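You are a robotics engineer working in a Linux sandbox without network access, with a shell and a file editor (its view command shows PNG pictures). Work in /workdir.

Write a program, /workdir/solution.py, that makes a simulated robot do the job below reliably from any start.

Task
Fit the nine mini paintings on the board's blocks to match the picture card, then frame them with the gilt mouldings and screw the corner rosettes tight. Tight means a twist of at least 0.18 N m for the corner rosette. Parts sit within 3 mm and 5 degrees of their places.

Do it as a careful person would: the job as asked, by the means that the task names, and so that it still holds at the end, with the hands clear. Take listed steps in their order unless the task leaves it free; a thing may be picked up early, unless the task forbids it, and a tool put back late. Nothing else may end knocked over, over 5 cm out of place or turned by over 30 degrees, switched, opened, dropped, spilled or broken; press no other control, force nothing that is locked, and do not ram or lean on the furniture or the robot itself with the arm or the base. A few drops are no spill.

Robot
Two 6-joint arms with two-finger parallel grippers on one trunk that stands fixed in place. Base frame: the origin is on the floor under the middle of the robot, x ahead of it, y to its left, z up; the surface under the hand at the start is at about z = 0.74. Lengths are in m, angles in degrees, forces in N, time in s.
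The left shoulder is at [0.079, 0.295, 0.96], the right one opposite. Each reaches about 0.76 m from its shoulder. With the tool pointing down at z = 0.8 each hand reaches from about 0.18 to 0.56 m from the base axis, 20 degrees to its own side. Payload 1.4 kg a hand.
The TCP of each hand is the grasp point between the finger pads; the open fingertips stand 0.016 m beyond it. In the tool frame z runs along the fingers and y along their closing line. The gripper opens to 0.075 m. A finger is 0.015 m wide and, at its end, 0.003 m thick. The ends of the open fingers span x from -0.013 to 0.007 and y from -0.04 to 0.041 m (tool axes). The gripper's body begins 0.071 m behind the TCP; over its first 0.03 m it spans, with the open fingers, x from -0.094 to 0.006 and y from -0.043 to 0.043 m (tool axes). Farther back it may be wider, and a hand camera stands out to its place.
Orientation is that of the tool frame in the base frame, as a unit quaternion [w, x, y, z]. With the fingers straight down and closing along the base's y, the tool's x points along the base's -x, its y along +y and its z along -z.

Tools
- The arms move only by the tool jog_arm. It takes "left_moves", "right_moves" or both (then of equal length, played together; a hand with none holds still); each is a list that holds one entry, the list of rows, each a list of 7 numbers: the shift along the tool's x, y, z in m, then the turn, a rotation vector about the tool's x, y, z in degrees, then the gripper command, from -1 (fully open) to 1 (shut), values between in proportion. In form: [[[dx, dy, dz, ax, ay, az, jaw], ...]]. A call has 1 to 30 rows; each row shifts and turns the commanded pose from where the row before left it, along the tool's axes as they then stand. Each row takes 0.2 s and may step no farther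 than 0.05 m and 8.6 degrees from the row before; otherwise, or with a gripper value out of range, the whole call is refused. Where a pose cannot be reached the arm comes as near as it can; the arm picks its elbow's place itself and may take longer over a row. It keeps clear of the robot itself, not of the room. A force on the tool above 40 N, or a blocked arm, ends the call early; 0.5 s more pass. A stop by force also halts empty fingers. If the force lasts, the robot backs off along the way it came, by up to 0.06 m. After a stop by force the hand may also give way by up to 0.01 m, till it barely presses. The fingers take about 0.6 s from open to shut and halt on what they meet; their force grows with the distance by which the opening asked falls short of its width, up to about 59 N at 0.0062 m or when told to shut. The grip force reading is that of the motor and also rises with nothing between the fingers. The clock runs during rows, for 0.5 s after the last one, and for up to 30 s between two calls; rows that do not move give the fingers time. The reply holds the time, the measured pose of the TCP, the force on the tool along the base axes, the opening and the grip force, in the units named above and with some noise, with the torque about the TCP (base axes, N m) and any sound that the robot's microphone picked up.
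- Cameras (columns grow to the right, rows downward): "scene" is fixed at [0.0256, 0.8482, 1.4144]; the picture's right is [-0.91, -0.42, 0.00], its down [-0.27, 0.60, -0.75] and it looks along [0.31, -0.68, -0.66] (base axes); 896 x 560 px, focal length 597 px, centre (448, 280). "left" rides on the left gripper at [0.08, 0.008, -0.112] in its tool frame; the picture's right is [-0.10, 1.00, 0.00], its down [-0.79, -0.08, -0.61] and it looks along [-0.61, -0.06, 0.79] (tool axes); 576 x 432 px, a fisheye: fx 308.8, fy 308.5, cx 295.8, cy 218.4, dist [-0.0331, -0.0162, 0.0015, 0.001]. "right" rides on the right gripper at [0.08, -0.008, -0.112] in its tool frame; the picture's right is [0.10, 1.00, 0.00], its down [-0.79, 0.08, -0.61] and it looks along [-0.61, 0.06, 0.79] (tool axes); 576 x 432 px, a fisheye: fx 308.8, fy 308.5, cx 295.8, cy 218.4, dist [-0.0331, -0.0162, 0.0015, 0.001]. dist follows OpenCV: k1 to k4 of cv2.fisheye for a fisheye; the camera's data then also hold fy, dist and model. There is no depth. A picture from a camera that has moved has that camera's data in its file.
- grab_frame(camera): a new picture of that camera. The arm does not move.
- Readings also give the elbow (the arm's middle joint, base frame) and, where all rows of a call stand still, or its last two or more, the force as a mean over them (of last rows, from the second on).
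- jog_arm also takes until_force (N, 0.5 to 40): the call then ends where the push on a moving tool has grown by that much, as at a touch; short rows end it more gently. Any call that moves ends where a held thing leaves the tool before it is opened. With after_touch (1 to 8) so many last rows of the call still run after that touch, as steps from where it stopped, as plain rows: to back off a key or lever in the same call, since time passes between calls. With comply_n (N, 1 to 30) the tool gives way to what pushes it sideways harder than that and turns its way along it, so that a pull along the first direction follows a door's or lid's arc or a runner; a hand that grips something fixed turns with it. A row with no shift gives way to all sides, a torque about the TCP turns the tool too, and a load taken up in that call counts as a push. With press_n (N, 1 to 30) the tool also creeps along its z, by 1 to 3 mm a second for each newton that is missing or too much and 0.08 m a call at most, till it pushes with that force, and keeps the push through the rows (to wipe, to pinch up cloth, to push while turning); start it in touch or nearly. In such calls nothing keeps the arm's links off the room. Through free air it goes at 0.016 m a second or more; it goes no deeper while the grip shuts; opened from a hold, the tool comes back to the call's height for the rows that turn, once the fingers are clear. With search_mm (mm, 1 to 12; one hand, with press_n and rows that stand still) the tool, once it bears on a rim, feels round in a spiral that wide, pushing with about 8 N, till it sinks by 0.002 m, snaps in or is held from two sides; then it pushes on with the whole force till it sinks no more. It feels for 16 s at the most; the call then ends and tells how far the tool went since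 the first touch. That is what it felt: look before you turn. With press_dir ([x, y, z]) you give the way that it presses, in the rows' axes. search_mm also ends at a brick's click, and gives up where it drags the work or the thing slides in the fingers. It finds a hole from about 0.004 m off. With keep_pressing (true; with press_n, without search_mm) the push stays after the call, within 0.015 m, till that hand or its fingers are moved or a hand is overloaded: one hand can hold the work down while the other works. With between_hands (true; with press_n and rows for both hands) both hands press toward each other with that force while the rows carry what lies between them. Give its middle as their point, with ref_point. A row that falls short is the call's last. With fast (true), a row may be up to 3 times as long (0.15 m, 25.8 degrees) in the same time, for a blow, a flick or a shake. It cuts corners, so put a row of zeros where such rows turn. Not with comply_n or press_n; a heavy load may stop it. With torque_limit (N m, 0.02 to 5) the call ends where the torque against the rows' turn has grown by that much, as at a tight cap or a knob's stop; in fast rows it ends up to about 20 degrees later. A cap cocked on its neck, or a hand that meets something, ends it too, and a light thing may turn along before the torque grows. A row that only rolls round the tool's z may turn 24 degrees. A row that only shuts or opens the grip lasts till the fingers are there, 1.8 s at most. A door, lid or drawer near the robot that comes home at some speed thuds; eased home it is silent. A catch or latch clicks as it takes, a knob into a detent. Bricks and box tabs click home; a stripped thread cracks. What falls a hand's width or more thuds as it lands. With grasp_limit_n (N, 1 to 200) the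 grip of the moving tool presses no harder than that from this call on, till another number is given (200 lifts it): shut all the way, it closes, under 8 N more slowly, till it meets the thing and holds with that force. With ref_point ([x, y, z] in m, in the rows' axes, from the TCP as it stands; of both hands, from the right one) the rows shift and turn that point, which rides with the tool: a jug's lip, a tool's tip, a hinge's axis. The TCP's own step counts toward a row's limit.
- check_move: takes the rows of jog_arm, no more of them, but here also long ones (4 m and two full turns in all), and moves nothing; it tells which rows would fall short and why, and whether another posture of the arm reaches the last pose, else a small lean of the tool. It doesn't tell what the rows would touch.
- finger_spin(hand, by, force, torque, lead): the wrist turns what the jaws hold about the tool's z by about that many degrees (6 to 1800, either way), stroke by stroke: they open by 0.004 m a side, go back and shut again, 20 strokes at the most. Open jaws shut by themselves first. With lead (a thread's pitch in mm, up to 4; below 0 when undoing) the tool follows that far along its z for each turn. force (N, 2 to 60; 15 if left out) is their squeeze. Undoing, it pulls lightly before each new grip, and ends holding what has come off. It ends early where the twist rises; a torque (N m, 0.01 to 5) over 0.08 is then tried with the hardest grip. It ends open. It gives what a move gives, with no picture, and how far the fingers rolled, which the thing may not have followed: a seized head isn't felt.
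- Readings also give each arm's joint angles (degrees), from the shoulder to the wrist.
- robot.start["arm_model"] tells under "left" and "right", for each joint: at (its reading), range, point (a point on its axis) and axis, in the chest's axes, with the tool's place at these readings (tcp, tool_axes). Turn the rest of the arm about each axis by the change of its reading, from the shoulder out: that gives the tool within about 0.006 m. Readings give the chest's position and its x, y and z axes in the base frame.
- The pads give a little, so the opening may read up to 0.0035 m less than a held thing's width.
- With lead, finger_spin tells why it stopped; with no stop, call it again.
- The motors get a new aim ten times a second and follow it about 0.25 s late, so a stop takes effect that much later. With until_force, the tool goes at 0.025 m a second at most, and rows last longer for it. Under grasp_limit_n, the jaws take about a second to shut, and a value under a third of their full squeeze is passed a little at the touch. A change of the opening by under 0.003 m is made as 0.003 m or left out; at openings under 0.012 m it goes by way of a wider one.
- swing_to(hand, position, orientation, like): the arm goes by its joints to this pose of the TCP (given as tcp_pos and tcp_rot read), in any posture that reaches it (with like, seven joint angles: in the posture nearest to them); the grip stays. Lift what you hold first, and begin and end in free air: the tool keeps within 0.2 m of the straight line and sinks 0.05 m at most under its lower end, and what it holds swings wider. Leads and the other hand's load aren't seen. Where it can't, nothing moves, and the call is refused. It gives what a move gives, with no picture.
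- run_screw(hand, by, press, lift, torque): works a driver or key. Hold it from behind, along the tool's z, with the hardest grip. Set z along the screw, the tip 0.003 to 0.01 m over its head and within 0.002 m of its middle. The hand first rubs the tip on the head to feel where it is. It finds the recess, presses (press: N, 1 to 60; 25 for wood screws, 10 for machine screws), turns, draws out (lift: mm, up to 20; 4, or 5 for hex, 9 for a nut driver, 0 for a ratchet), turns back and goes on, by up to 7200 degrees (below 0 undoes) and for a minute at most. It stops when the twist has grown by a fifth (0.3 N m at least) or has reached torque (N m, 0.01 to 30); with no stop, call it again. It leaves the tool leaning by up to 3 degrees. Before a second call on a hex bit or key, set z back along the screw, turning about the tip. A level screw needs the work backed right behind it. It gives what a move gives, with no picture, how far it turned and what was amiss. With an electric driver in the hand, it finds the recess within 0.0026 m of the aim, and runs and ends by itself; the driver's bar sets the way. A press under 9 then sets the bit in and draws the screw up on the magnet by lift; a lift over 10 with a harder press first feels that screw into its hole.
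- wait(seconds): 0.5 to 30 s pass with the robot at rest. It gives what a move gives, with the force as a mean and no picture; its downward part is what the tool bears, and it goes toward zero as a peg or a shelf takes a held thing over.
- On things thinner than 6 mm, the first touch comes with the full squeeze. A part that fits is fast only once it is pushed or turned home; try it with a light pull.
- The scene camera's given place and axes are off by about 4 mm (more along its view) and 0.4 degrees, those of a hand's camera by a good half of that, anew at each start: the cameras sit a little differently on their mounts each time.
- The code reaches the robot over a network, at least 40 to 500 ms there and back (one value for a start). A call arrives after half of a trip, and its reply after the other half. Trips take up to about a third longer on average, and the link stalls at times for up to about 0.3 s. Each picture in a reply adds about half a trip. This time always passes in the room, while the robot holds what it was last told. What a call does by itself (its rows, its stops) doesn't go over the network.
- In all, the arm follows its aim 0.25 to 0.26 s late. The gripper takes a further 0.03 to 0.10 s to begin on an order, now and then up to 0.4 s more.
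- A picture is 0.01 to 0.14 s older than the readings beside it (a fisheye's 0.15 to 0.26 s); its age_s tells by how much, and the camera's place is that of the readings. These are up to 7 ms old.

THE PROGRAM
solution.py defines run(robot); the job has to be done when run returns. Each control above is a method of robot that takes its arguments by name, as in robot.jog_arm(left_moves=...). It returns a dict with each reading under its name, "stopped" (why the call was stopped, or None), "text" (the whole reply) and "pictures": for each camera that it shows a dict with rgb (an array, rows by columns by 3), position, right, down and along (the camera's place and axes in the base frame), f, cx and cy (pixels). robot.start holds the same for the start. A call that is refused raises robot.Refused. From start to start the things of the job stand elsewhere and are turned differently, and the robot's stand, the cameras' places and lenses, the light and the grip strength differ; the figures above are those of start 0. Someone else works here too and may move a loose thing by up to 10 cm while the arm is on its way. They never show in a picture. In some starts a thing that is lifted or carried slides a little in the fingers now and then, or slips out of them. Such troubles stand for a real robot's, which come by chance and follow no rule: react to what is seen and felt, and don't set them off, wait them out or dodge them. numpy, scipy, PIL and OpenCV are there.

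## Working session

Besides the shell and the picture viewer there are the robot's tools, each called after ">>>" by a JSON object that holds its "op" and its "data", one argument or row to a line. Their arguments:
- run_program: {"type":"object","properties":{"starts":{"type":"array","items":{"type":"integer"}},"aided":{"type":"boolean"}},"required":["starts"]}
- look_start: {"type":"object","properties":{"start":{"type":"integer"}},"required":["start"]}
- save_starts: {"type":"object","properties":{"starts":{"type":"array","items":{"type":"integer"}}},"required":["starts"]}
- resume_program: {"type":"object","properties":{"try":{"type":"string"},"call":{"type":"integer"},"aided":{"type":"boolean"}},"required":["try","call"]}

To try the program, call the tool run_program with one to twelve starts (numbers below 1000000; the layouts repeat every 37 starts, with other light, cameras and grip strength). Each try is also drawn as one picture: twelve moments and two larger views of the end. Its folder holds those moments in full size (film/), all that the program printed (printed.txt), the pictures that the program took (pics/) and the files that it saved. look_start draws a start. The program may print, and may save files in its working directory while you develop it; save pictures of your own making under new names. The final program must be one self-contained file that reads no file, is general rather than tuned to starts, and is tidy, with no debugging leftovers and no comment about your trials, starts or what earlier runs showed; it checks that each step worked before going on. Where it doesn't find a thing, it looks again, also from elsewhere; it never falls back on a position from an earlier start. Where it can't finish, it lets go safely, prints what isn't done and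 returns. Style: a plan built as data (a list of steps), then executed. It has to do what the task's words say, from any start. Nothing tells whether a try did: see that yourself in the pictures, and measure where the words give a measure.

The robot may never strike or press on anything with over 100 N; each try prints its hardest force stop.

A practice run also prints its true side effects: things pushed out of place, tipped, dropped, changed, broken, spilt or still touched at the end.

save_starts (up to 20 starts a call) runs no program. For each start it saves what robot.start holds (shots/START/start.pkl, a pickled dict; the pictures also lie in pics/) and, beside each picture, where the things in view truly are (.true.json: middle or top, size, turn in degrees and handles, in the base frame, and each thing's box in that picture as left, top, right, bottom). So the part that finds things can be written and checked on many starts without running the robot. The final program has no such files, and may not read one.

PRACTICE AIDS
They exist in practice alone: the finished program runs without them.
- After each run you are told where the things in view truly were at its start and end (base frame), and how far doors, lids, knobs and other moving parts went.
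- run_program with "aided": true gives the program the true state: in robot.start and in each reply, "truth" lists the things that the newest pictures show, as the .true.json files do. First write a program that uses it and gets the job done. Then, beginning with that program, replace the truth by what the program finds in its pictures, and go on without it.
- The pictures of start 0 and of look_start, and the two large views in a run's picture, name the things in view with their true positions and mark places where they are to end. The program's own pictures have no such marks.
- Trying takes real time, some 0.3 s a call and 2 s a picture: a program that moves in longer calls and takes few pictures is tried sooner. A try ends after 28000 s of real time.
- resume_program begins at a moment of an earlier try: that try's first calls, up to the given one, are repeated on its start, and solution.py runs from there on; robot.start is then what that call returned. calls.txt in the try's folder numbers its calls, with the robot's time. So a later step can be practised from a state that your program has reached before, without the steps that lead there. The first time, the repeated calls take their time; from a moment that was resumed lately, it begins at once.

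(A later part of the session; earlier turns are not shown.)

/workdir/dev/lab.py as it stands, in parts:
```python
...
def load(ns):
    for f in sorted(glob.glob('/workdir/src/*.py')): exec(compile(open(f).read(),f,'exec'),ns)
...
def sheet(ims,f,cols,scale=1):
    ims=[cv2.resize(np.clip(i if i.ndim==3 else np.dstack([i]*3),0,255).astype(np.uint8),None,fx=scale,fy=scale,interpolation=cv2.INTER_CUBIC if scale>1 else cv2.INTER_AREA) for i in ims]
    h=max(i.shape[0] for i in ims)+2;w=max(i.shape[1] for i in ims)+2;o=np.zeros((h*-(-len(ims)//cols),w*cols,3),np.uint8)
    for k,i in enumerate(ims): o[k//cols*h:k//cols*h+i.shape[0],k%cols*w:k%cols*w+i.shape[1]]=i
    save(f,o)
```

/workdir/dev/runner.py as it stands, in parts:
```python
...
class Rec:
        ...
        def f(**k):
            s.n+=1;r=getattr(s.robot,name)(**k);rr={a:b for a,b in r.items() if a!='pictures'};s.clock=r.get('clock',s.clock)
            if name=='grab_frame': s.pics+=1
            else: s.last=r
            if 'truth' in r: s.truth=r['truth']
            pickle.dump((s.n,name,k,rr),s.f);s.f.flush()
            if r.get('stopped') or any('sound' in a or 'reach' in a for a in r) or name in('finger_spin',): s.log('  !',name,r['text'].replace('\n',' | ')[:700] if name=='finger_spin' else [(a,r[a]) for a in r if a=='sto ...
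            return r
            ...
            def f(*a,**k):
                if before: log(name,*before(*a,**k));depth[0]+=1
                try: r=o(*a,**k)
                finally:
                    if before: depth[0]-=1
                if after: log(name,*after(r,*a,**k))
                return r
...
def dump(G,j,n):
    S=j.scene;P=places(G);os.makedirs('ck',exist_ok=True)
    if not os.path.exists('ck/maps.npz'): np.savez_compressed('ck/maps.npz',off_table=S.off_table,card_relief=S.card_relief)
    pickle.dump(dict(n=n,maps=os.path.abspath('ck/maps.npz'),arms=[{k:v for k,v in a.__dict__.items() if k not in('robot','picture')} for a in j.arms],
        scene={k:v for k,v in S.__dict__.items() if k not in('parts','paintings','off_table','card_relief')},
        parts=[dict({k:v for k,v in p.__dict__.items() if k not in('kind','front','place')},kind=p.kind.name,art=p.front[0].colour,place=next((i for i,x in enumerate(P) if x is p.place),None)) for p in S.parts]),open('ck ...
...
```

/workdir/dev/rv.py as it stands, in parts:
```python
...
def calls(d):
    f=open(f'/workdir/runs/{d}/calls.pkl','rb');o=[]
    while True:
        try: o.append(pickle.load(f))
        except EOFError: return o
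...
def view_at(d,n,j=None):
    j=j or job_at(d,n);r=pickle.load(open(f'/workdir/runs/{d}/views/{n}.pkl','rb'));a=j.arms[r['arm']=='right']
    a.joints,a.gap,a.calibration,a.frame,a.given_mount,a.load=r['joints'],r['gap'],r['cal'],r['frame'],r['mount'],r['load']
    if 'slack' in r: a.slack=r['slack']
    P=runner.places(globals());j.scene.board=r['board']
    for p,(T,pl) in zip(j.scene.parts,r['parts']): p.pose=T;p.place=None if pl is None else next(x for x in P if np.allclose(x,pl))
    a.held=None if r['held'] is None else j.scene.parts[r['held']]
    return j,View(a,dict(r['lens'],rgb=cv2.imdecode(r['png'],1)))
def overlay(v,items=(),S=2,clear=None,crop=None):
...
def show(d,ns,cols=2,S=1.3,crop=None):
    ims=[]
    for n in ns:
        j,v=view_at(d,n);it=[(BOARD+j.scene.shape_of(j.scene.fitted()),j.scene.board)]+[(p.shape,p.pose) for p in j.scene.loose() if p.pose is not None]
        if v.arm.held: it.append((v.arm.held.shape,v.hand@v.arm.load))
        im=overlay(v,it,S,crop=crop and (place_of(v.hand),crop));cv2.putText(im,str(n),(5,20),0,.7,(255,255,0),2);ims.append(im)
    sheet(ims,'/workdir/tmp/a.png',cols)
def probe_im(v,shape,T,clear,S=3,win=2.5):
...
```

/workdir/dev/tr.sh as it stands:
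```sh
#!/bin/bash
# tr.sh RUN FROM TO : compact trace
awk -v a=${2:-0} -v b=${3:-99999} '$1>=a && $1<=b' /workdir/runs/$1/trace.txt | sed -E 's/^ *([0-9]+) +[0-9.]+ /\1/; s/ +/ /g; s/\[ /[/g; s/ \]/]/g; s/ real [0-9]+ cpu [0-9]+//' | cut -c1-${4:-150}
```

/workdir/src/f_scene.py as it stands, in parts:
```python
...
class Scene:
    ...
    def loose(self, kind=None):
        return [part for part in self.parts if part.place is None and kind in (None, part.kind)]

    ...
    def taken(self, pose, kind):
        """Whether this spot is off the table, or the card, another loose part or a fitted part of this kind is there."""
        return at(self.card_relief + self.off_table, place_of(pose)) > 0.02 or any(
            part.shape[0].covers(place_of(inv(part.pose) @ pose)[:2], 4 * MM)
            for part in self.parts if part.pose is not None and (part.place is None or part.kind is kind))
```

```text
truly, at the end (base frame, m): mounting board middle [0.389, 0.019, 0.757], turned -91.0 degrees; mini painting middle [0.456, 0.084, 0.762], turned -91.0 degrees; mini painting middle [0.455, 0.017, 0.762], turned -91.0 degrees; mini painting middle [0.454, -0.048, 0.762], turned -91.0 degrees; mini painting middle [0.39, 0.084, 0.762], turned -91.0 degrees; mini painting middle [0.389, 0.019, 0.762], turned -91.0 degrees; mini painting middle [0.428, 0.017, 0.774], turned -100.0 degrees; mini painting middle [0.324, 0.085, 0.762], turned -91.0 degrees; mini painting middle [0.328, 0.064, 0.774], turned -93.0 degrees; mini painting middle [0.387, 0.06, 0.785], turned -59.0 degrees; gilt moulding middle [0.374, -0.225, 0.747], turned 13.0 degrees; gilt moulding middle [0.588, -0.21, 0.747], turned 91.0 degrees; gilt moulding middle [0.415, -0.299, 0.747], turned -180.0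 degrees; gilt moulding middle [0.368, -0.364, 0.747], turned 1.0 degrees; corner rosette middle [0.438, -0.503, 0.746], turned -175.0 degrees; corner rosette middle [0.322, -0.491, 0.746], turned 88.0 degrees
fit painting 6: dropped
look for lost parts: a painting is not to be found
fit painting 8: dropped
look for lost parts: a painting is not to be found
fit painting 9: dropped
look for lost parts: a painting is not to be found
fit painting 6: a painting is not to be found
fit painting 8: a painting is not to be found
fit painting 9: a painting is not to be found
fit painting 6: a painting is not to be found
fit painting 8: a painting is not to be found
fit painting 9: a painting is not to be found
fit painting 6: a painting is not to be found
fit painting 8: a painting is not to be found
fit painting 9: a painting is not to be found
fit painting 6: a painting is not to be found
fit painting 8: a painting is not to be found
fit painting 9: a painting is not to be found
fit painting 6: a painting is not to be found

start 3721: the program ran to its end; ended at 691 s after 471 calls; force stops 0; side effects: none; picture: runs/051_start3721/film.png
truly, at the start (base frame, m): mounting board middle [0.402, 0.082, 0.757], turned -82.0 degrees; mini painting middle [0.458, 0.351, 0.746], turned -164.0 degrees; mini painting middle [0.333, 0.285, 0.746], turned 37.0 degrees; mini painting middle [0.349, 0.384, 0.746], turned -46.0 degrees; mini painting middle [0.624, 0.41, 0.746], turned 25.0 degrees; mini painting middle [0.539, 0.296, 0.746], turned -11.0 degrees; mini painting middle [0.467, 0.451, 0.746], turned 29.0 degrees; mini painting middle [0.312, 0.515, 0.746], turned -118.0 degrees; mini painting middle [0.636, -0.031, 0.746], turned 55.0 degrees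; mini painting middle [0.552, 0.555, 0.746], turned -153.0 degrees; gilt moulding middle [0.43, -0.09, 0.747], turned 0.0 degrees; gilt moulding middle [0.397, -0.14, 0.747], turned 179.0 degrees; gilt moulding middle [0.592, -0.208, 0.747], turned -87.0 degrees; gilt moulding middle [0.586, -0.408, 0.747], turned 167.0 degrees; corner rosette middle [0.366, -0.302, 0.746], turned 57.0 degrees; corner rosette middle [0.255, -0.393, 0.746], turned -110.0 degrees
truly, at the end (base frame, m): mounting board middle [0.395, 0.025, 0.757], turned -89.0 degrees; mini painting middle [0.46, 0.091, 0.762], turned -89.0 degrees; mini painting middle [0.461, 0.026, 0.762], turned -89.0 degrees; mini painting middle [0.462, -0.04, 0.762], turned -90.0 degrees; mini painting middle [0.394, 0.09, 0.762], turned -89.0 degrees; mini painting middle [0.395, 0.025, 0.762], turned -88.0 degrees; mini painting middle [0.409, -0.025, 0.767], turned -87.0 degrees; mini painting middle [0.312, 0.515, 0.746], turned -118.0 degrees; mini painting middle [0.636, -0.031, 0.746], turned 55.0 degrees; mini painting middle [0.552, 0.555, 0.746], turned -153.0 degrees; gilt moulding middle [0.443, -0.236, 0.747], turned 3.0 degrees; gilt moulding middle [0.397, -0.14, 0.747], turned 179.0 degrees; gilt moulding middle [0.592, -0.208, 0.747], turned -87.0 degrees; gilt moulding middle [0.586, -0.408, 0.747], turned 167.0 degrees; corner rosette middle [0.366, -0.302, 0.746], turned 57.0 degrees; corner rosette middle [0.255, -0.393, 0.746], turned -110.0 degrees
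fit painting 6: dropped
clear the board: the fingers met something
clear the board: the fingers met something
clear the board: the fingers met something
clear the board: the fingers met something
clear the board: the fingers met something
clear the board: the fingers met something
clear the board: the fingers met something
clear the board: the fingers met something
Not done: clear the board; fit painting 6; fit painting 7; fit painting 8; fit painting 9; lay moulding 1; lay moulding 2; lay moulding 3; lay moulding 4; check moulding 1; check moulding 2; check moulding 3; check moulding 4; start rosette 1; start rosette 2; start rosette 3; start rosette 4; tighten rosette 1; tighten rosette 2; tighten rosette 3; tighten rosette 4; check painting 1; check painting 2; check painting 3; check painting 4; check painting 5; check painting 6; check painting 7; check painting 8; check painting 9; slide the board back

start 3724: the program ran to its end; ended at 3620 s after 1553 calls; force stops 0; side effects: none; picture: runs/051_start3724/film.png
truly, at the start (base frame, m): mounting board middle [0.366, -0.022, 0.757], turned -87.0 degrees; mini painting middle [0.371, 0.172, 0.746], turned -55.0 degrees; mini painting middle [0.517, 0.322, 0.746], turned -84.0 degrees; mini painting middle [0.554, 0.206, 0.746], turned -75.0 degrees; mini painting middle [0.271, 0.479, 0.746], turned -155.0 degrees; mini painting middle [0.371, 0.365, 0.746], turned 151.0 degrees; mini painting middle [0.57, 0.04, 0.746], turned 147.0 degrees; mini painting middle [0.476, 0.419, 0.746], turned -113.0 degrees; mini painting middle [0.561, -0.125, 0.746], turned 63.0 degrees; mini painting middle [0.286, 0.273, 0.746], turned 48.0 degrees; gilt moulding middle [0.34, -0.197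, 0.747], turned 4.0 degrees; gilt moulding middle [0.328, -0.278, 0.747], turned 4.0 degrees; gilt moulding middle [0.445, -0.503, 0.747], turned 3.0 degrees; gilt moulding middle [0.42, -0.363, 0.747], turned -1.0 degrees; corner rosette middle [0.472, -0.434, 0.746], turned 164.0 degrees; corner rosette middle [0.256, -0.445, 0.746], turned 93.0 degrees
truly, at the end (base frame, m): mounting board middle [0.394, 0.017, 0.757], turned -90.0 degrees; mini painting middle [0.46, 0.083, 0.762], turned -90.0 degrees; mini painting middle [0.46, 0.016, 0.762], turned -90.0 degrees; mini painting middle [0.46, -0.05, 0.762], turned -92.0 degrees; mini painting middle [0.394, 0.082, 0.762], turned -90.0 degrees; mini painting middle [0.394, 0.017, 0.762], turned -90.0 degrees; mini painting middle [0.393, -0.049, 0.762], turned -90.0 degrees; mini painting middle [0.328, 0.083, 0.762], turned -90.0 degrees; mini painting middle [0.328, 0.017, 0.762], turned -90.0 degrees; mini painting middle [0.328, -0.049, 0.762], turned -90.0 degrees; gilt moulding middle [0.34, -0.197, 0.747], turned 4.0 degrees; gilt moulding middle [0.277, 0.018, 0.759], turned -91.0 degrees; gilt moulding middle [0.493, 0.005, 0.768], turned 89.0 degrees; gilt moulding middle [0.36, -0.092, 0.768], turned 18.0 degrees; corner rosette middle [0.472, -0.434, 0.746], turned 164.0 degrees; corner rosette middle [0.256, -0.445, 0.746], turned 93.0 degrees
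 board: the moulding is not where it was
clear the board: the moulding is not where it was
clear the board: the moulding is not where it was
clear the board: the moulding is not where it was
clear the board: the moulding is not where it was
clear the board: the moulding is not where it was
clear the board: the moulding is not where it was
clear the board: the moulding is not where it was
clear the board: the moulding is not where it was
clear the board: the moulding is not where it was
clear the board: the moulding is not where it was
clear the board: the moulding is not where it was
clear the board: the moulding is not where it was
clear the board: the moulding is not where it was
clear the board: the moulding is not where it was
clear the board: the moulding is not where it was
clear the board: the moulding is not where it was
clear the board: the moulding is not where it was
clear the board: the moulding is not where it was
clear the board: the moulding is not where it was
clear the board: the moulding is not where it was
lay moulding 2: the moulding is not where it was
clear the board: the moulding is not where it was
clear the board: the moulding is not where it was
clear the board: the moulding is not where it was
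clear the board: the moulding is not where it was
clear the board: the moulding is not where it was
clear the board: the moulding is not where it was
clear the board: the moulding is not where it was
look for lost parts: a moulding is not to be found
clear the board: the moulding is not where it was
clear the board: the moulding is not where it was
clear the board: the moulding is not where it was
clear the board: the moulding is not where it was
clear the board: the moulding is not where it was
clear the board: the moulding is not where it was
clear the board: the moulding is not where it was
clear the board: the moulding is not where it was
clear the board: the moulding is not where it was
clear the board: the moulding is not where it was
clear the board: the moulding is not where it was
clear the board: the moulding is not where it was
clear the board: the moulding is not where it was
clear the board: the moulding is not where it was
clear the board: the moulding is not where it was
clear the board: the moulding is not where it was
clear the board: the moulding is not where it was
clear the board: the moulding is not where it was
clear the board: the moulding is not where it was
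clear the board: the moulding is not where it was
dev stop

start 3725: the program ran to its end; ended at 2887 s after 1362 calls; force stops 0; side effects: none; picture: runs/051_start3725/film.png
truly, at the start (base frame, m): mounting board middle [0.375, 0.136, 0.757], turned 89.0 degrees; mini painting middle [0.329, 0.611, 0.746], turned -148.0 degrees; mini painting middle [0.189, 0.159, 0.746], turned -76.0 degrees; mini painting middle [0.454, 0.314, 0.746], turned 126.0 degrees; mini painting middle [0.422, 0.529, 0.746], turned 9.0 degrees; mini painting middle [0.351, 0.408, 0.746], turned -119.0 degrees; mini painting middle [0.263, 0.471, 0.746], turned -107.0 degrees; mini painting middle [0.634, 0.433, 0.746], turned -151.0 degrees; mini painting middle [0.485, 0.403, 0.746], turned 0.0 degrees; mini painting middle [0.211, 0.58, 0.746], turned -136.0 degrees; gilt moulding middle [0.277, -0.066, 0.747], turned 13.0 degrees; gilt moulding middle [0.408, -0.391, 0.747], turned -15.0 degrees; gilt moulding middle [0.368, -0.153, 0.747], turned 174.0 degrees; gilt moulding middle [0.291, -0.207, 0.747], turned 1.0 degrees; corner rosette middle [0.603, -0.252, 0.746], turned 173.0 degrees; corner rosette middle [0.51, -0.239, 0.746], turned -80.0 degrees
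truly, at the end (base frame, m): mounting board middle [0.395, 0.024, 0.757], turned 90.0 degrees; mini painting middle [0.46, 0.09, 0.762], turned -89.0 degrees; mini painting middle [0.46, 0.024, 0.762], turned -90.0 degrees; mini painting middle [0.46, -0.042, 0.762], turned -90.0 degrees; mini painting middle [0.394, 0.089, 0.762], turned -90.0 degrees; mini painting middle [0.395, 0.024, 0.762], turned -90.0 degrees; mini painting middle [0.395, -0.042, 0.762], turned -90.0 degrees; mini painting middle [0.328, 0.09, 0.762], turned -90.0 degrees; mini painting middle [0.329, 0.024, 0.762], turned -90.0 degrees; mini painting middle [0.329, -0.042, 0.762], turned -90.0 degrees; gilt moulding middle [0.396, 0.139, 0.759], turned -179.0 degrees; gilt moulding middle [0.521, -0.04, 0.767], turned 66.0 degrees; gilt moulding middle [0.564, 0.038, 0.747], turned 101.0 degrees; gilt moulding middle [0.28, 0.024, 0.759], turned -90.0 degrees; corner rosette middle [0.603, -0.252, 0.746], turned 173.0 degrees; corner rosette middle [0.514, -0.218, 0.746], turned -83.0 degrees
fit painting 1: dropped
fit painting 3: dropped
fit painting 8: dropped
lay moulding 1: dropped
clear the board: the moulding is not where it was
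clear the board: the moulding is not where it was
lay moulding 3: dropped
look for lost parts: a moulding is not to be found
lay moulding 4: the moulding is not where it was
lay moulding 1: dropped
lay moulding 3: the moulding is not where it was
lay moulding 4: the moulding is not where it was
lay moulding 1: the moulding is not where it was
lay moulding 3: the moulding is not where it was
lay moulding 4: the moulding is not where it was
lay moulding 1: the moulding is not where it was
lay moulding 3: the moulding is not where it was
lay moulding 4: the moulding is not where it was
lay moulding 1: the moulding is not where it was
lay moulding 3: the moulding is not where it was
lay moulding 4: the moulding is not where it was
lay moulding 1: the moulding is not where it was
lay moulding 3: the moulding is not where it was
lay moulding 4: the moulding is not where it was
lay moulding 1: the moulding is not where it was
lay moulding 3: the moulding is not where it was
lay moulding 1: the moulding is not where it was
lay moulding 3: the moulding is not where it was
Not done: lay moulding 1; lay moulding 3; check moulding 1; check moulding 3; start rosette 1; start rosette 2; start rosette 3; start rosette 4; tighten rosette 1; tighten rosette 2; tighten rosette 3; tighten rosette 4; check painting 1; check painting 2; check painting 3; check painting 4; check painting 5; check painting 6; check painting 7; check painting 8; check painting 9; slide the board back

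start 3726: the program ran to its end; ended at 2963 s after 1727 calls; force stops 0; side effects: none; picture: runs/051_start3726/film.png
truly, at the start (base frame, m): mounting board middle [0.34, 0.016, 0.757], turned -87.0 degrees; mini painting middle [0.572, 0.244, 0.746], turned -111.0 degrees; mini painting middle [0.235, 0.228, 0.746], turned 156.0 degrees; mini painting middle [0.497, 0.47, 0.746], turned 10.0 degrees; mini painting middle [0.357, 0.231, 0.746], turned 175.0 degrees; mini painting middle [0.319, 0.359, 0.746], turned -65.0 degrees; mini painting middle [0.522, 0.149, 0.746], turned -17.0 degrees; mini painting middle [0.438, 0.219, 0.746], turned 108.0 degrees; mini painting middle [0.523, -0.016, 0.746], turned -111.0 degrees; mini painting middle [0.638, 0.363, 0.746], turned 53.0 degrees; gilt moulding middle [0.387, -0.158, 0.747], turned 3.0 degrees; gilt moulding middle [0.383, -0.212, 0.747], turned -180.0 degrees; gilt moulding middle [0.41, -0.316, 0.747], turned 169.0 degrees; gilt moulding middle [0.588, -0.287, 0.747], turned 85.0 degrees; corner rosette middle [0.222, -0.288, 0.746], turned 152.0 degrees; corner rosette middle [0.208, -0.35, 0.746], turned -160.0 degrees
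truly, at the end (base frame, m): mounting board middle [0.397, 0.037, 0.757], turned -88.0 degrees; mini painting middle [0.461, 0.105, 0.762], turned -89.0 degrees; mini painting middle [0.463, 0.039, 0.762], turned -88.0 degrees; mini painting middle [0.465, -0.027, 0.762], turned -88.0 degrees; mini painting middle [0.395, 0.103, 0.762], turned -89.0 degrees; mini painting middle [0.397, 0.037, 0.762], turned -88.0 degrees; mini painting middle [0.399, -0.029, 0.762], turned -88.0 degrees; mini painting middle [0.329, 0.101, 0.762], turned -89.0 degrees; mini painting middle [0.331, 0.035, 0.762], turned -88.0 degrees; mini painting middle [0.333, -0.031, 0.762], turned -88.0 degrees; gilt moulding middle [0.512, 0.04, 0.759], turned 91.0 degrees; gilt moulding middle [0.283, 0.033, 0.759], turned -88.0 degrees; gilt moulding middle [0.401, -0.078, 0.759], turned 2.0 degrees; gilt moulding middle [0.395, 0.151, 0.759], turned -178.0 degrees; corner rosette middle [0.279, 0.149, 0.778], turned 87.0 degrees; corner rosette middle [0.509, 0.155, 0.778], turned -149.0 degrees
fit painting 1: the painting does not go onto its block
fit painting 7: stopped in row 10 (left hand): the held thing left the tool; the commanded pose is now the measured one
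lay moulding 1: dropped
lay moulding 2: the moulding is not where it was
lay moulding 3: dropped
lay moulding 4: dropped
look for lost parts: a moulding is not to be found
lay moulding 2: the moulding is not where it was
lay moulding 3: the moulding does not go between its studs
lay moulding 4: the moulding does not go between its studs
start rosette 1: dropped
start rosette 3: dropped
start rosette 1: dropped
dev stop
```

```bash
cd /workdir; for s in 3713 3714 3715 3717 3718 3719 3724 3725; do echo $s; grep "=====" runs/051_start$s/trace.txt | tail -1;  tail -1 runs/051_start$s/trace.txt | cut -c1-150; tail -1 runs/051_start$s/calls.txt | cut -c1-200; done; free -m; dmesg 2>/dev/null | tail -5; cat /sys/fs/cgroup/memory.max /sys/fs/cgroup/memory.events 2>/dev/null; tail -3 tmp/mem.log
```

```text
3713
2463 5278.9  ===== clear the hands real 6227 cpu 1447
2464 5282.8  END real 6229 cpu 1447 pics 730
2464 5282.8 s jog_arm
3714
 926 2194.1  ===== fit painting 2 real 3107 cpu 648
 939 2248.7    sight rosette OK [-4.5 -7.   0.2 -0.2  0.1 -0. ] n61 s0.95
939 2248.9 s grab_frame
3715
2308 5788.5  ===== clear the hands real 6462 cpu 1661
2309 5792.8  END real 6464 cpu 1661 pics 743
2309 5792.8 s jog_arm
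3717
2033 5492.5  ===== clear the hands real 6255 cpu 1713
2033 5492.5  END real 6255 cpu 1713 pics 665
2033 5492.5 s jog_arm
3718
 854 1881.9  ===== fit painting 6 real 2575 cpu 479
 861 1904.5    sight rosette OK [-0.4 -5.9 -0.5 -0.  -0.1 -0. ] n64 s1.00
862 1912.3 s jog_arm
3719
1419 4331.7  ===== fit painting 8 real 5844 cpu 1867
1425 4351.7    sight rosette OK [-1.8 -0.2  1.1 -0.3 -0.2 -0. ] n52 s0.81
1427 4363.3 s jog_arm
3724
1547 3611.1  ===== recover real 4468 cpu 1019
1553 3620.1  END real 4472 cpu 1019 pics 402
1553 3620.1 s swing_to
3725
1361 2877.8  ===== clear the hands real 3843 cpu 774
1362 2886.6  END real 3846 cpu 774 pics 378
1362 2886.6 s jog_arm
               total        used        free      shared  buff/cache   available
Mem:            3984         410        2836          13        1016        3574
Swap:              0           0           0
Mem:            3984        3847         187          13         147         137
Mem:            3984        3939          84          13         169          45
Mem:            3984        3862         178          13         136         122
```

```bash
cd /workdir; for s in 3713 3714 3715 3716 3717 3718 3719 3721 3724 3725 3726; do echo "## $s"; grep -n "DROP\|left the tool.)]" runs/051_start$s/trace.txt | sed -E 's/^[0-9]+: *([0-9]+) +[0-9.]+ +/\1 /; s/ +/ /g' | cut -c1-70; done
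```

```text
## 3713
145 DROP painting 0 [ 68.6 68.7 55.2 0.1 -0.2 -89. ]
251 DROP painting 3 [ 2.1 77.5 53.7 0. -0. -82.6]
381 DROP painting 8 [-65.6 -67.2 54.8 -0. -0. -89.8]
524 DROP moulding 13 [116. -0.8 59.9 0.2 0.1 -90.4]
1589 DROP moulding 11 [-114. -0.3 53.5 -0.1 0. 90. ]
1892 DROP moulding 11 [113.7 -4.3 56.9 0.5 0.1 -90.2]
## 3714
130 DROP painting 1 [ 66.7 5.1 54.9 0.1 0.2 -88.5]
251 DROP painting 3 [ 2.7 68.1 53.2 -0.1 0.1 -90.1]
400 DROP painting 7 [-67.5 9.2 54.8 -0.1 0. -82.8]
## 3715
128 DROP painting 0 [ 65.5 68.6 53.7 0.1 -0.2 -91.4]
174 DROP painting 1 [ 64.7 -2.2 56.8 -0.3 0.1 -89.8]
383 DROP painting 5 [ -2.8 -65.4 53.4 0. 0.4 -90. ]
599 DROP moulding 11 [116.3 -2.6 57.9 -0. -0.1 -90.7]
703 DROP moulding 13 [-109.5 -5.6 57. -0.2 0.1 87. ]
1447 DROP moulding 11 [ 1. -114.1 56.2 -0.3 0.7 -177.3]
## 3716
441 DROP moulding 11 [119.4 -25.7 56.6 0.2 -0. -96. ]
781 DROP rosette 10 [ 114.7 -116.2 55.5 -0.1 -0.1 59.2]
## 3717
132 DROP painting 0 [ 67.1 66.1 56.1 -0.1 -0.1 -89.7]
157 DROP painting 1 [ 67.3 0.2 52.9 -0. -0.1 -89.7]
453 DROP moulding 9 [116.2 0.2 59.3 0. 0. -90.4]
623 DROP moulding 11 [ 1.2 115.3 59.2 0.3 -0.2 -0.1]
905 DROP moulding 9 [-47.1 25.7 73.6 -0.3 0. 117.6]
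## 3718
208 DROP painting 2 [ 44.7 -79.1 55. 0.4 -0.1 -98.9]
302 DROP painting 5 [ 0.5 -58.6 56.8 -0.1 0.1 -86.4]
407 DROP painting 7 [-65.7 3.1 56.1 0.1 0.4 -89.7]
## 3719
317 DROP painting 5 [ 2.6 -60.6 54.6 0.1 -0.1 -91.4]
436 DROP painting 7 [-64.4 11. 54.6 0.2 -0.3 -90.7]
522 DROP painting 8 [-57.6 -51.3 51.5 -0.2 -0.3 -85.7]
## 3721
340 DROP painting 5 [ 3.5 -64.5 56. -0.1 -0. -89.9]
## 3724
176 DROP painting 2 [ 65. -64.9 53.5 0.3 0.1 -90. ]
303 DROP painting 6 [-64.3 66.6 55.3 0.2 0.1 -89.9]
408 DROP moulding 9 [114.8 1.3 59.9 0.4 0.3 -89.7]
489 DROP moulding 13 [ -0.1 -113.9 55.8 -0.5 0.3 -179.9]
## 3725
130 DROP painting 0 [ 65.7 77. 56.4 0.4 -0.1 -91.4]
272 DROP painting 2 [ 64.6 -37.9 57.5 0. 0. -88.9]
465 DROP painting 7 [-64.9 0.4 56.2 -0.1 0.3 -89.7]
622 DROP moulding 11 [114.5 -1.2 59.2 0.2 -0.2 -90.2]
827 DROP moulding 9 [ 1.7 -134.7 55.4 -0.5 -0.2 179.1]
943 DROP moulding 9 [ 110.7 -19.4 55.4 0.4 -0.1 -100.5]
## 3726
646 DROP moulding 15 [115.6 -3.6 59.1 -0. -0.1 -92.1]
698 DROP moulding 9 [ -1.5 -115.9 52.6 0.2 -0.1 179.9]
724 DROP moulding 13 [-106.2 -11.9 54.4 0.3 0. 83.6]
1283 DROP rosette 10 [114.6 115.6 55.9 0.2 0.2 -29.7]
1409 DROP rosette 10 [-112.1 -115.6 55.9 0.1 -0.1 0.4]
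1596 DROP rosette 16 [ 62.4 53. 70.5 -0. -0.5 -37.8]
```

```bash
cd /workdir; dev/tr.sh 051_start3713 524 640 150 | grep -v "sight rosette OK\|recover" | head -50; cat > dev/mv.py <<'EOF'
"""mv.py RUN:n,RUN:n cols scale [plain] : first view at or after n"""
import sys,os
from rv import *
ims=[]
for a in sys.argv[1].split(','):
    r,n=a.split(':');r=r if '_' in r else '051_start'+r;k=n.count('+');n=int(n.strip('+'))
    n=[m for m in sorted(int(f[:-4]) for f in os.listdir(f'/workdir/runs/{r}/views')) if m>=n][k]
    j,v=view_at(r,n);it=[] if len(sys.argv)>4 else [(p.shape,p.pose) for p in j.scene.loose() if p.pose is not None]
    S=float(sys.argv[3]);im=overlay(v,it,S,clear=v.clear*0)[:int(330*S)];cv2.putText(im,r[-4:]+':'+str(n),(5,20),0,.7,(255,255,0),2);ims.append(im)
sheet(ims,'/workdir/tmp/a.png',int(sys.argv[2]))
EOF
```

```text
524 DROP moulding 13 [116. -0.8 59.9 0.2 0.1 -90.4]
524 SETBACK Setback('dropped')
530 ===== look for lost parts
530 find moulding
534 ===== clear the board
534 take left moulding 13 from (0.544 0.056 0.760 h-103 t30) to (0.574 0.185 0.747 h-59 t30) final e0.9
538 sight moulding FAIL [4.9 -1.9 -1.2 -0.2 0.5 -1.4] n42 s0.29
538 SETBACK Setback('the moulding is not where it was')
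544 ===== look for lost parts
544 find moulding
549 sight moulding OK [0.8 4.1 1.7 0.8 -0.1 -0.1] n172 s0.88
557 sight moulding OK [0.1 -1.7 0.9 0.5 -0.2 0.3] n172 s0.88
566 sight moulding OK [3.2 -0.4 0.4 -0.4 0.2 -0.] n167 s0.96
572 sight moulding OK [-2.4 -0.9 -0.4 0.2 0.1 0.2] n152 s0.82
572 sight moulding OK [-2.7 -3.8 -1.1 0.1 -0.1 0.5] n165 s0.95
574 sight moulding OK [0.5 0.9 -1.7 1.2 0.1 -0.6] n166 s0.90
576 ===== clear the board
576 take left moulding 13 from (0.543 0.056 0.756 h-101 t30) to (0.571 0.072 0.747 h-86 t30) final e2.1
580 sight moulding FAIL [-3.4 5.3 0.4 -0.5 -0.4 -1.6] n76 s0.47
580 SETBACK Setback('the moulding is not where it was')
586 ===== look for lost parts
586 find moulding
591 sight moulding OK [2. 5.4 1.4 -0.3 0. -0.4] n172 s0.88
609 sight moulding OK [2.2 1.1 0.3 -0.4 0.2 -0.2] n167 s0.96
615 sight moulding OK [-2.3 -1.3 -0.7 0.3 0.1 0.3] n161 s0.87
615 sight moulding OK [-2. -6.3 -0.8 0.1 0. 0.7] n162 s0.96
617 sight moulding OK [0.1 1.4 -0.9 0.9 0.3 -0.3] n170 s0.92
623 ===== clear the board
623 take left moulding 13 from (0.542 0.052 0.759 h-101 t30) to (0.577 0.065 0.747 h-76 t30) final e0.6
627 sight moulding FAIL [-1.7 -1.4 -0.5 -0. 0.8 -0.8] n64 s0.41
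627 SETBACK Setback('the moulding is not where it was')
633 ===== look for lost parts
633 find moulding
```

```bash
cd /workdir/dev; python mv.py 3713:530+,3713:538,3715:605+,3715:709+,3717:459+,3717:629+,3724:414+,3724:495+,3725:628+ 3 0.95
```

```text
(no output)
```

View /workdir/tmp/a.png

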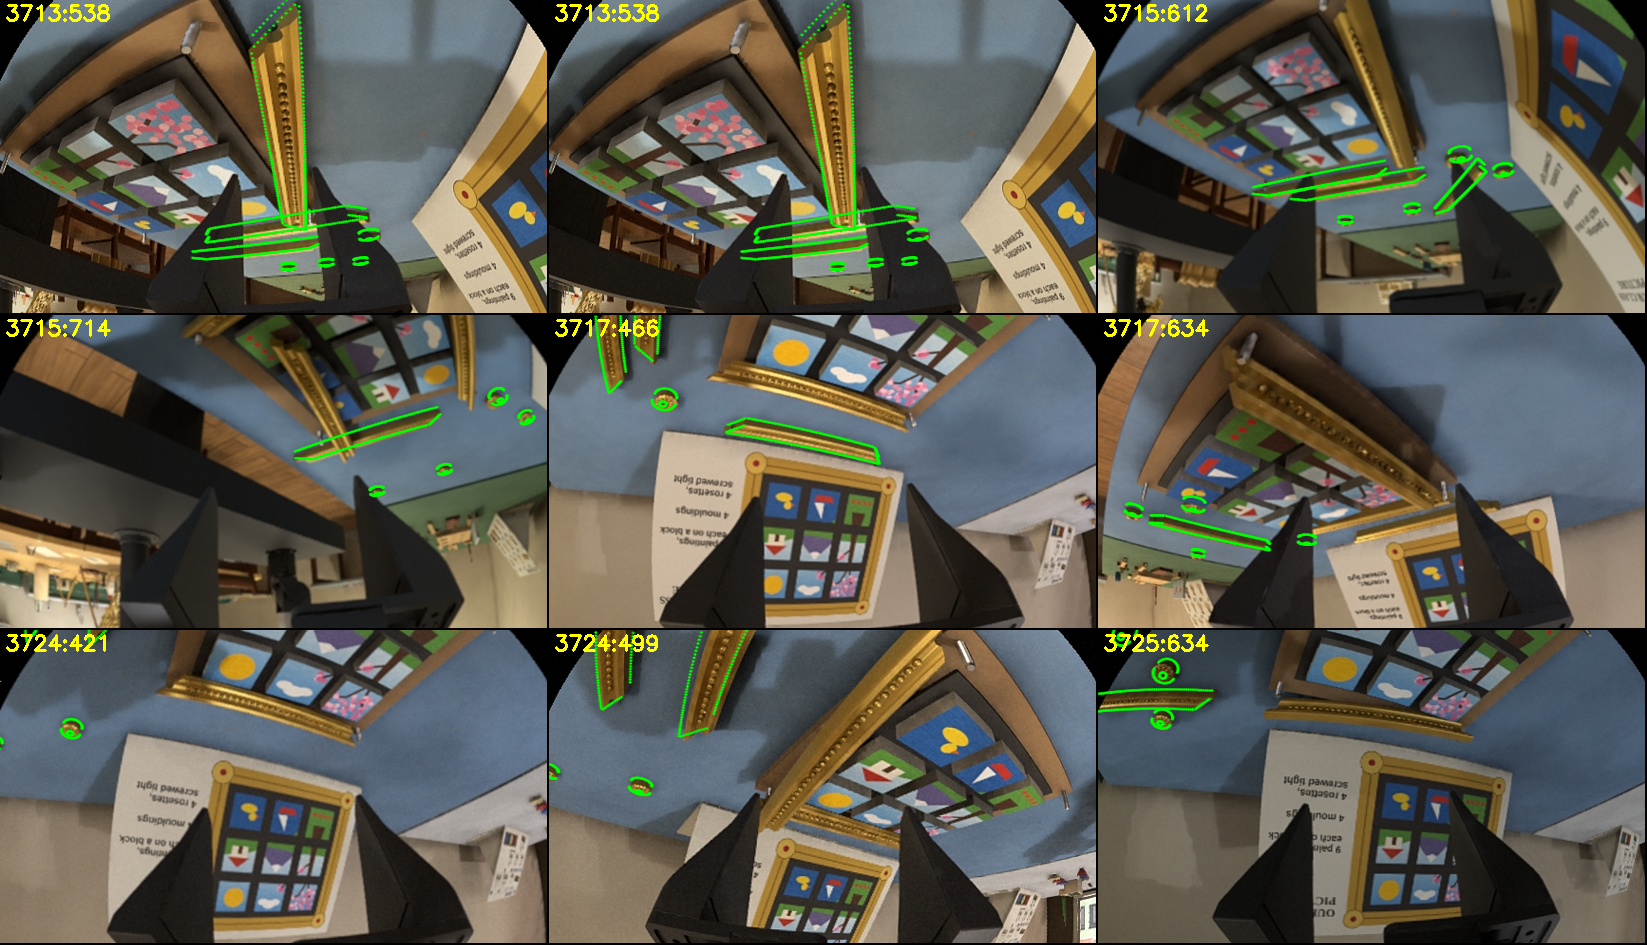

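```bash
cd /workdir; dev/tr.sh 051_start3721 340 420 150 | grep -v "sight rosette OK\|recover" | head -40; dev/tr.sh 051_start3716 441 480 150 | grep -v "sight rosette OK\|recover" | head -14; cd dev; python mv.py 3721:346,3721:346+,3721:346++,3716:447,3716:447+,3716:1130 3 0.95
```

```text
340 DROP painting 5 [3.5 -64.5 56. -0.1 -0. -89.9]
340 SETBACK Setback('dropped')
346 ===== look for lost parts
346 find painting
349 ===== clear the board
349 take left painting 5 from (0.413 -0.027 0.762 h-89 t10) to (0.398 0.198 0.743 h-83 t10) final e5.7
352 sight painting OK [0.3 -0.9 3.6 -1. -3.1 0.2] n107 s0.86
357 sight painting OK [0.3 -0. 0.3 -0.2 -0.4 -0.1] n109 s0.87
360 lower [2.7 -0.3 6.8 0.1 -0.2 -0.] False
360 SETBACK Setback('the fingers met something')
366 ===== clear the board
366 take left painting 5 from (0.413 -0.027 0.766 h2 t10) to (0.409 0.209 0.743 h-116 t10) final e5.8
368 sight painting OK [-2.2 0.7 0.2 0.1 0.2 0.5] n104 s0.83
373 sight painting OK [2.2 -1.5 0.4 -0. 0.1 -0.2] n113 s0.90
377 lower [1. -1.3 6.4 -0.2 -0.2 -0.2] False
377 SETBACK Setback('the fingers met something')
383 ===== clear the board
383 take right painting 5 from (0.412 -0.027 0.766 h2 t10) to (0.444 -0.296 0.743 h9 t10) final e5.8
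386 sight painting OK [-0.3 -0.4 -1.6 0. 0.1 -0.1] n135 s0.90
388 sight painting OK [0.9 -0.6 0. -0. -0.2 -0.2] n115 s0.92
392 lower [0.8 0.5 7.4 0.4 -0.1 -0.1] False
392 SETBACK Setback('the fingers met something')
398 ===== clear the board
398 take right painting 5 from (0.410 -0.027 0.765 h92 t10) to (0.287 -0.285 0.743 h59 t10) final e5.9
400 sight painting OK [0. 2.2 0.3 -0.2 0.3 0.1] n121 s0.97
402 sight painting OK [-0.5 -1.2 -0.4 0.1 -0.3 0.] n112 s0.90
405 lower [0.5 0.4 7.2 -0.1 0.3 -0.1] False
405 SETBACK Setback('the fingers met something')
411 ===== clear the board
411 take left painting 5 from (0.411 -0.028 0.765 h-88 t10) to (0.288 0.292 0.743 h-90 t10) final e6.0
414 sight painting OK [-0.2 0.5 0.9 0.3 -0. -0.] n105 s0.84
417 sight painting OK [-0.1 0.2 -0.1 -0. 0. -0.1] n108 s0.86
419 lower [4. -2.4 6.1 -0.4 -0.6 -0.1] False
419 SETBACK Setback('the fingers met something')
441 DROP moulding 11 [119.4 -25.7 56.6 0.2 -0. -96.]
441 SETBACK Setback('dropped')
447 ===== look for lost parts
447 find moulding
450 ===== lay moulding 2
450 take right moulding 9 from (0.326 -0.250 0.750 h-0 t20) to (0.347 0.139 0.759 h-0 t20) final e0.2
452 sight moulding OK [-0.8 -2.9 -3.4 -0. -0.4 -0.1] n170 s0.92
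455 sight moulding OK [-0. 0.4 -0. -0.1 -0.1 0.1] n166 s0.90
456 lower [-0.8 -0.3 -2.2 -0.1 0.1 -0.] True
458 grasp gap 0.0229
460 see_load [47.5 -24.5] p20.8 s0.81
463 see_work [3.1 2.6 40.3 0.3 0.3 -0.1] B [398.2 23.9 -0.2] n984 s0.91 F [-1.1 -0.8 -0.7] L -
468 see_work [0.1 15.1 30.1 -0.2 -0.1 0.] B [398.3 24.7 -0.2] n884 s0.94 F [0.8 0.4 -0.9] L -
474 see_work [-0.5 17. 3.7 0.1 0.1 0.1] B [398.6 24.2 -0.3] n714 s0.91 F [0.9 1.3 0.] L -
```

View /workdir/tmp/a.png

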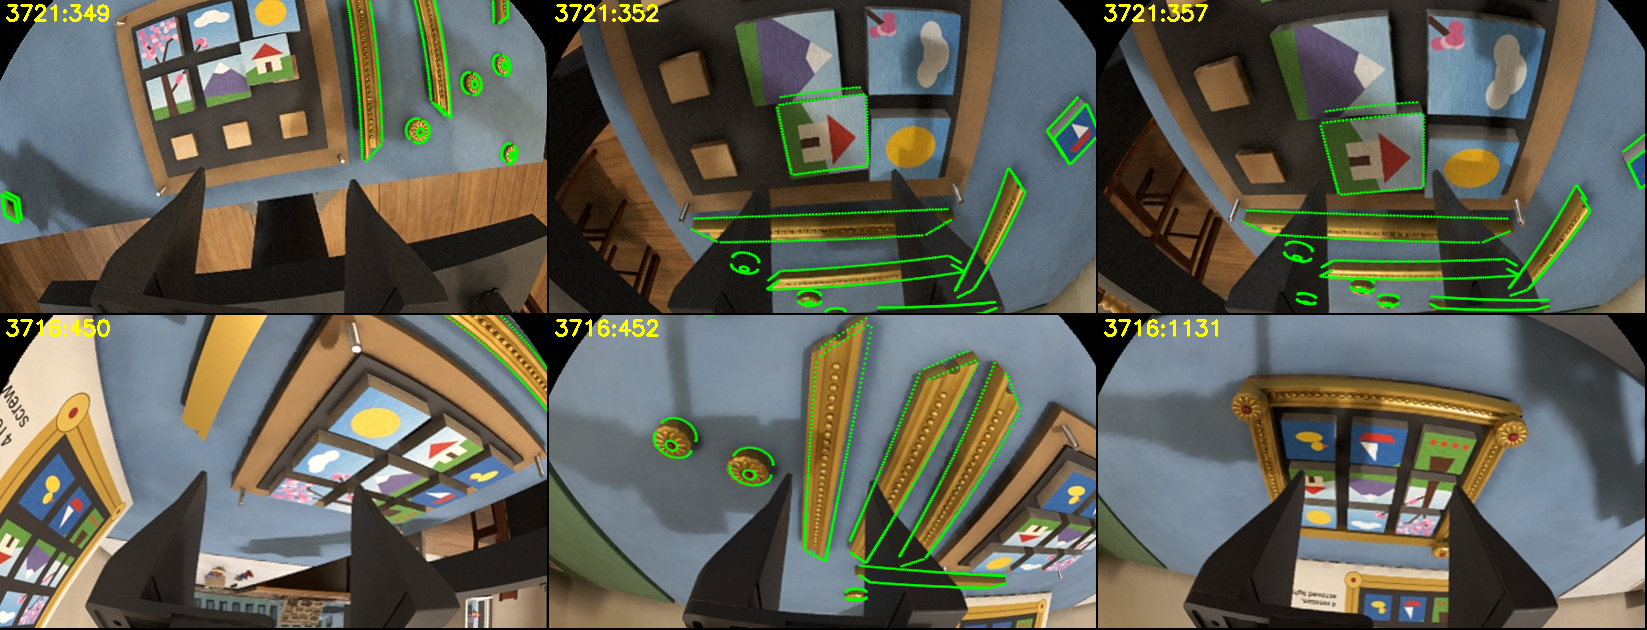

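```bash
cd /workdir
cd dev; cat > t_ep.py <<'EOF'
import sys,os,glob
from rv import *
def truth_rel(tr):
    b=[t for t in tr if 'board' in t['name']]
    return b
r=calls('051_start3713');
for n,name,k,x in r:
    if n==534: print(json.dumps(x['truth'])[:900])
EOF
python t_ep.py; grep -h "grasp gap" ../runs/051_*/trace.txt | awk '{printf "%.0f\n",$NF*1000}' | sort -n | uniq -c | tr '\n' ';'
```

```text
[{"name": "mounting board", "centre": [0.406, 0.014, 0.757], "size": [0.254, 0.254, 0.034], "yaw": -90.0, "tilt": 0, "foot_top_z": [0.74, 0.773]}, {"name": "mini painting", "centre": [0.472, 0.081, 0.762], "size": [0.05, 0.05, 0.012], "yaw": -90.0, "tilt": 0, "foot_top_z": [0.756, 0.768]}, {"name": "mini painting", "centre": [0.472, 0.015, 0.762], "size": [0.05, 0.05, 0.012], "yaw": -90.0, "tilt": 0, "foot_top_z": [0.756, 0.768]}, {"name": "mini painting", "centre": [0.472, -0.051, 0.762], "size": [0.05, 0.05, 0.012], "yaw": -91.0, "tilt": 0, "foot_top_z": [0.756, 0.768]}, {"name": "mini painting", "centre": [0.406, 0.08, 0.762], "size": [0.05, 0.05, 0.012], "yaw": -90.0, "tilt": 0, "foot_top_z": [0.756, 0.768]}, {"name": "mini painting", "centre": [0.406, 0.015, 0.762], "size": [0.05, 0.05, 0.012], "yaw": -90.0, "tilt": 0, "foot_top_z": [0.756, 0.768]}, {"name": "mini painting", "centre
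     67 23;      3 28;      8 29;     13 30;     12 31;    145 49;
```

```bash
cd /workdir/dev; cat > t_ep.py <<'EOF'
import sys,os,glob
from rv import *
EP=[]
for d in sorted(glob.glob('/workdir/runs/051_*')):
    run=os.path.basename(d);eps=[]
    for n,name,k,x in calls(run):
        if name!='grab_frame' or not os.path.exists(f'{d}/views/{n}.pkl'): continue
        tr=x.get('truth') or [];b=[t for t in tr if 'board' in t['name']]
        for t in tr:
            if 'board' in t['name']: continue
            z=t['centre'][2];kind=t['name'].split()[1]
            normal={'moulding':(.747,.759),'painting':(.746,.762),'rosette':(.746,.778,.772)}[kind]
            if t['tilt']<3 and min(abs(z-a) for a in normal)<.0015: continue
            e=next((e for e in eps if e['kind']==kind and np.abs(np.subtract(e['t']['centre'],t['centre'])).max()<.0015 and abs(e['t']['tilt']-t['tilt'])<3 and n-e['ns'][-1]<90),None)
            if e: e['ns'].append(n);e['b']=e['b'] or (b[0] if b else None)
            else: eps.append(dict(run=run,kind=kind,t=t,b=b[0] if b else None,ns=[n]))
    for e in eps:
        held=[pickle.load(open(f'{d}/views/{n}.pkl','rb'))['held'] is not None for n in e['ns']]
        e['ns']=[n for n,h in zip(e['ns'],held) if not h]
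        if len(e['ns'])>=2:
            EP.append(e);t=e['t'];print(len(EP)-1,run[-4:],e['kind'][:4],e['ns'][0],e['ns'][-1],len(e['ns']),np.round((np.array(t['centre'])-[*e['b']['centre'][:2],.74])*1000).astype(int) if e['b'] else t['centre'],'yaw',t['yaw'],'tilt',t['tilt'])
pickle.dump(EP,open('/workdir/tmp/ep.pkl','wb'))
EOF
python t_ep.py
```

```text
0 3713 pain 153 162 5 [ 74 106  23] yaw -67.0 tilt 13
1 3713 pain 259 344 12 [ 12 157  14] yaw -38.0 tilt 17
2 3713 pain 367 486 15 [  6 156  13] yaw -42.0 tilt 11
3 3713 moul 534 1422 275 [122 -13  20] yaw 78.0 tilt 9
4 3713 moul 1471 1475 3 [  -4 -124   30] yaw 0.0 tilt 6
5 3713 moul 1471 1766 90 [156 -32  17] yaw 52.0 tilt 7
6 3713 moul 1480 1496 7 [  -4 -114   30] yaw 5.0 tilt 6
7 3713 moul 1502 1580 28 [  -3 -110   30] yaw 7.0 tilt 6
8 3713 moul 1598 1738 48 [  -3 -113   30] yaw 8.0 tilt 8
9 3713 moul 1598 2127 76 [-106    0   26] yaw -90.0 tilt 108
10 3713 moul 1744 1766 4 [  -1 -130   25] yaw 19.0 tilt 13
11 3713 moul 1777 1790 3 [  -6 -134   25] yaw 18.0 tilt 13
12 3713 moul 1777 1790 3 [152 -35  17] yaw 54.0 tilt 7
13 3713 moul 1811 1815 2 [ -16 -122   29] yaw 23.0 tilt 80
14 3713 moul 1902 1911 4 [140 -55  18] yaw 51.0 tilt 172
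15 3713 moul 1932 1937 2 [ 168 -110    7] yaw 64.0 tilt 180
16 3713 moul 2000 2006 3 [ 124 -295    7] yaw 79.0 tilt 180
17 3713 moul 2064 2067 2 [ 116 -211    7] yaw 41.0 tilt 180
18 3713 moul 2085 2088 2 [ 105 -286    7] yaw -114.0 tilt 180
19 3713 moul 2125 2127 2 [ 179 -126    7] yaw -112.0 tilt 180
20 3713 moul 2179 2457 86 [-250 -295 -733] yaw -179.0 tilt 180
21 3713 moul 2179 2457 86 [  -1 -118   19] yaw 179.0 tilt 179
22 3714 pain 139 939 216 [62 46 34] yaw -74.0 tilt 0
23 3714 pain 259 263 3 [  3 117  20] yaw -71.0 tilt 9
24 3714 pain 408 413 3 [-73   8  28] yaw -70.0 tilt 10
25 3715 pain 136 147 6 [ 43 100  24] yaw -111.0 tilt 13
26 3715 pain 183 216 16 [53  0 26] yaw -82.0 tilt 10
27 3715 pain 391 397 3 [ -1 -58  27] yaw -98.0 tilt 10
28 3715 moul 608 810 56 [111  -9  29] yaw 83.0 tilt 35
29 3715 moul 712 1324 186 [-76 -54  35] yaw -100.0 tilt 0
30 3715 moul 815 1407 157 [ 99 -12  28] yaw 89.0 tilt 90
31 3715 moul 1412 2302 308 [ 98 -12  28] yaw 90.0 tilt 90
32 3715 moul 1455 1801 133 [   1 -128   30] yaw 15.0 tilt 11
33 3715 moul 1806 1861 17 [  10 -163   29] yaw 34.0 tilt 16
34 3716 moul 450 586 15 [169 -98   7] yaw 84.0 tilt 180
35 3716 moul 607 610 2 [-41 231   7] yaw 34.0 tilt 180
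36 3716 moul 652 683 6 [118  -2  19] yaw -91.0 tilt 180
37 3716 moul 743 1139 61 [116   0  19] yaw -89.0 tilt 180
38 3716 moul 1117 1121 3 [114   0  19] yaw -90.0 tilt 180
39 3717 moul 462 610 55 [109  -7  29] yaw 85.0 tilt 32
40 3717 moul 632 891 64 [  0 100  30] yaw -179.0 tilt 59
41 3717 moul 632 770 47 [119  -9  20] yaw 79.0 tilt 9
42 3717 moul 812 817 3 [  -3 -128   28] yaw 3.0 tilt 10
43 3717 moul 812 824 5 [126  -9  19] yaw 76.0 tilt 9
44 3717 moul 822 824 2 [  -4 -118   30] yaw 4.0 tilt 7
45 3717 moul 829 2026 405 [  -3 -110   30] yaw 8.0 tilt 6
46 3717 moul 829 867 10 [127  -7  19] yaw 76.0 tilt 9
47 3717 moul 889 1199 120 [124  -6  20] yaw 78.0 tilt 9
48 3717 moul 913 1199 118 [46 74 44] yaw -17.0 tilt 16
49 3717 moul 913 2026 405 [ 1 99 30] yaw -180.0 tilt 48
50 3717 moul 1204 1270 12 [  -3 -108   31] yaw 9.0 tilt 8
51 3717 moul 1204 2026 287 [103  59  34] yaw -10.0 tilt 6
52 3717 moul 1204 2026 287 [131 -12  18] yaw 73.0 tilt 13
53 3718 pain 216 220 3 [   0 -110   22] yaw -122.0 tilt 13
54 3718 pain 311 861 170 [  4 -20  34] yaw -72.0 tilt 0
55 3718 pain 416 421 3 [-67  -8  27] yaw -80.0 tilt 9
56 3718 pain 565 841 103 [-72 -63  26] yaw -92.0 tilt 10
57 3719 pain 326 1425 411 [39 -2 34] yaw -100.0 tilt 0
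58 3719 pain 444 1425 381 [-61  45  34] yaw -93.0 tilt 0
59 3719 pain 531 1425 353 [-2 41 45] yaw -59.0 tilt 18
60 3721 pain 349 460 17 [ 14 -50  27] yaw -88.0 tilt 9
61 3724 moul 417 548 43 [110  -8  29] yaw 84.0 tilt 28
62 3724 moul 497 548 24 [   1 -121   36] yaw 5.0 tilt 10
63 3724 moul 553 1547 231 [ 99 -12  28] yaw 89.0 tilt 90
64 3724 moul 553 602 11 [ -15 -126   33] yaw 5.0 tilt 8
65 3724 moul 632 1227 151 [ -25 -114   29] yaw 36.0 tilt 15
66 3724 moul 1233 1547 69 [ -34 -109   28] yaw 18.0 tilt 24
67 3725 pain 138 527 56 [ 64 138  15] yaw -95.0 tilt 19
68 3725 pain 282 292 4 [63 36 33] yaw -84.0 tilt 8
69 3725 pain 473 478 3 [-54  19  32] yaw -85.0 tilt 6
70 3725 moul 630 754 42 [122  -2  25] yaw 102.0 tilt 81
71 3725 moul 802 934 44 [124  -5  25] yaw 103.0 tilt 81
72 3725 moul 835 909 34 [   6 -278   12] yaw -9.0 tilt 90
73 3725 moul 952 955 2 [115 -59  29] yaw 64.0 tilt 46
74 3725 moul 959 1138 33 [127 -66  27] yaw 64.0 tilt 104
75 3725 moul 1148 1361 54 [126 -64  27] yaw 66.0 tilt 100
76 3726 pain 458 605 17 [-18 137  15] yaw 2.0 tilt 21
77 3726 moul 706 715 5 [  -2 -118   30] yaw -4.0 tilt 8
78 3726 moul 733 902 35 [-75 -49  45] yaw -139.0 tilt 8
79 3726 moul 733 902 35 [  -4 -109   29] yaw -5.0 tilt 38
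80 3726 moul 971 973 2 [-94 -47  34] yaw -136.0 tilt 15
81 3726 moul 971 973 2 [  -2 -109   29] yaw -3.0 tilt 35
82 3726 moul 1037 1101 9 [  10 -147   16] yaw -21.0 tilt 9
83 3726 moul 1037 1188 35 [-93 -51  34] yaw -120.0 tilt 21
84 3726 rose 1604 1613 5 [-22 -47  34] yaw -150.0 tilt 0
```

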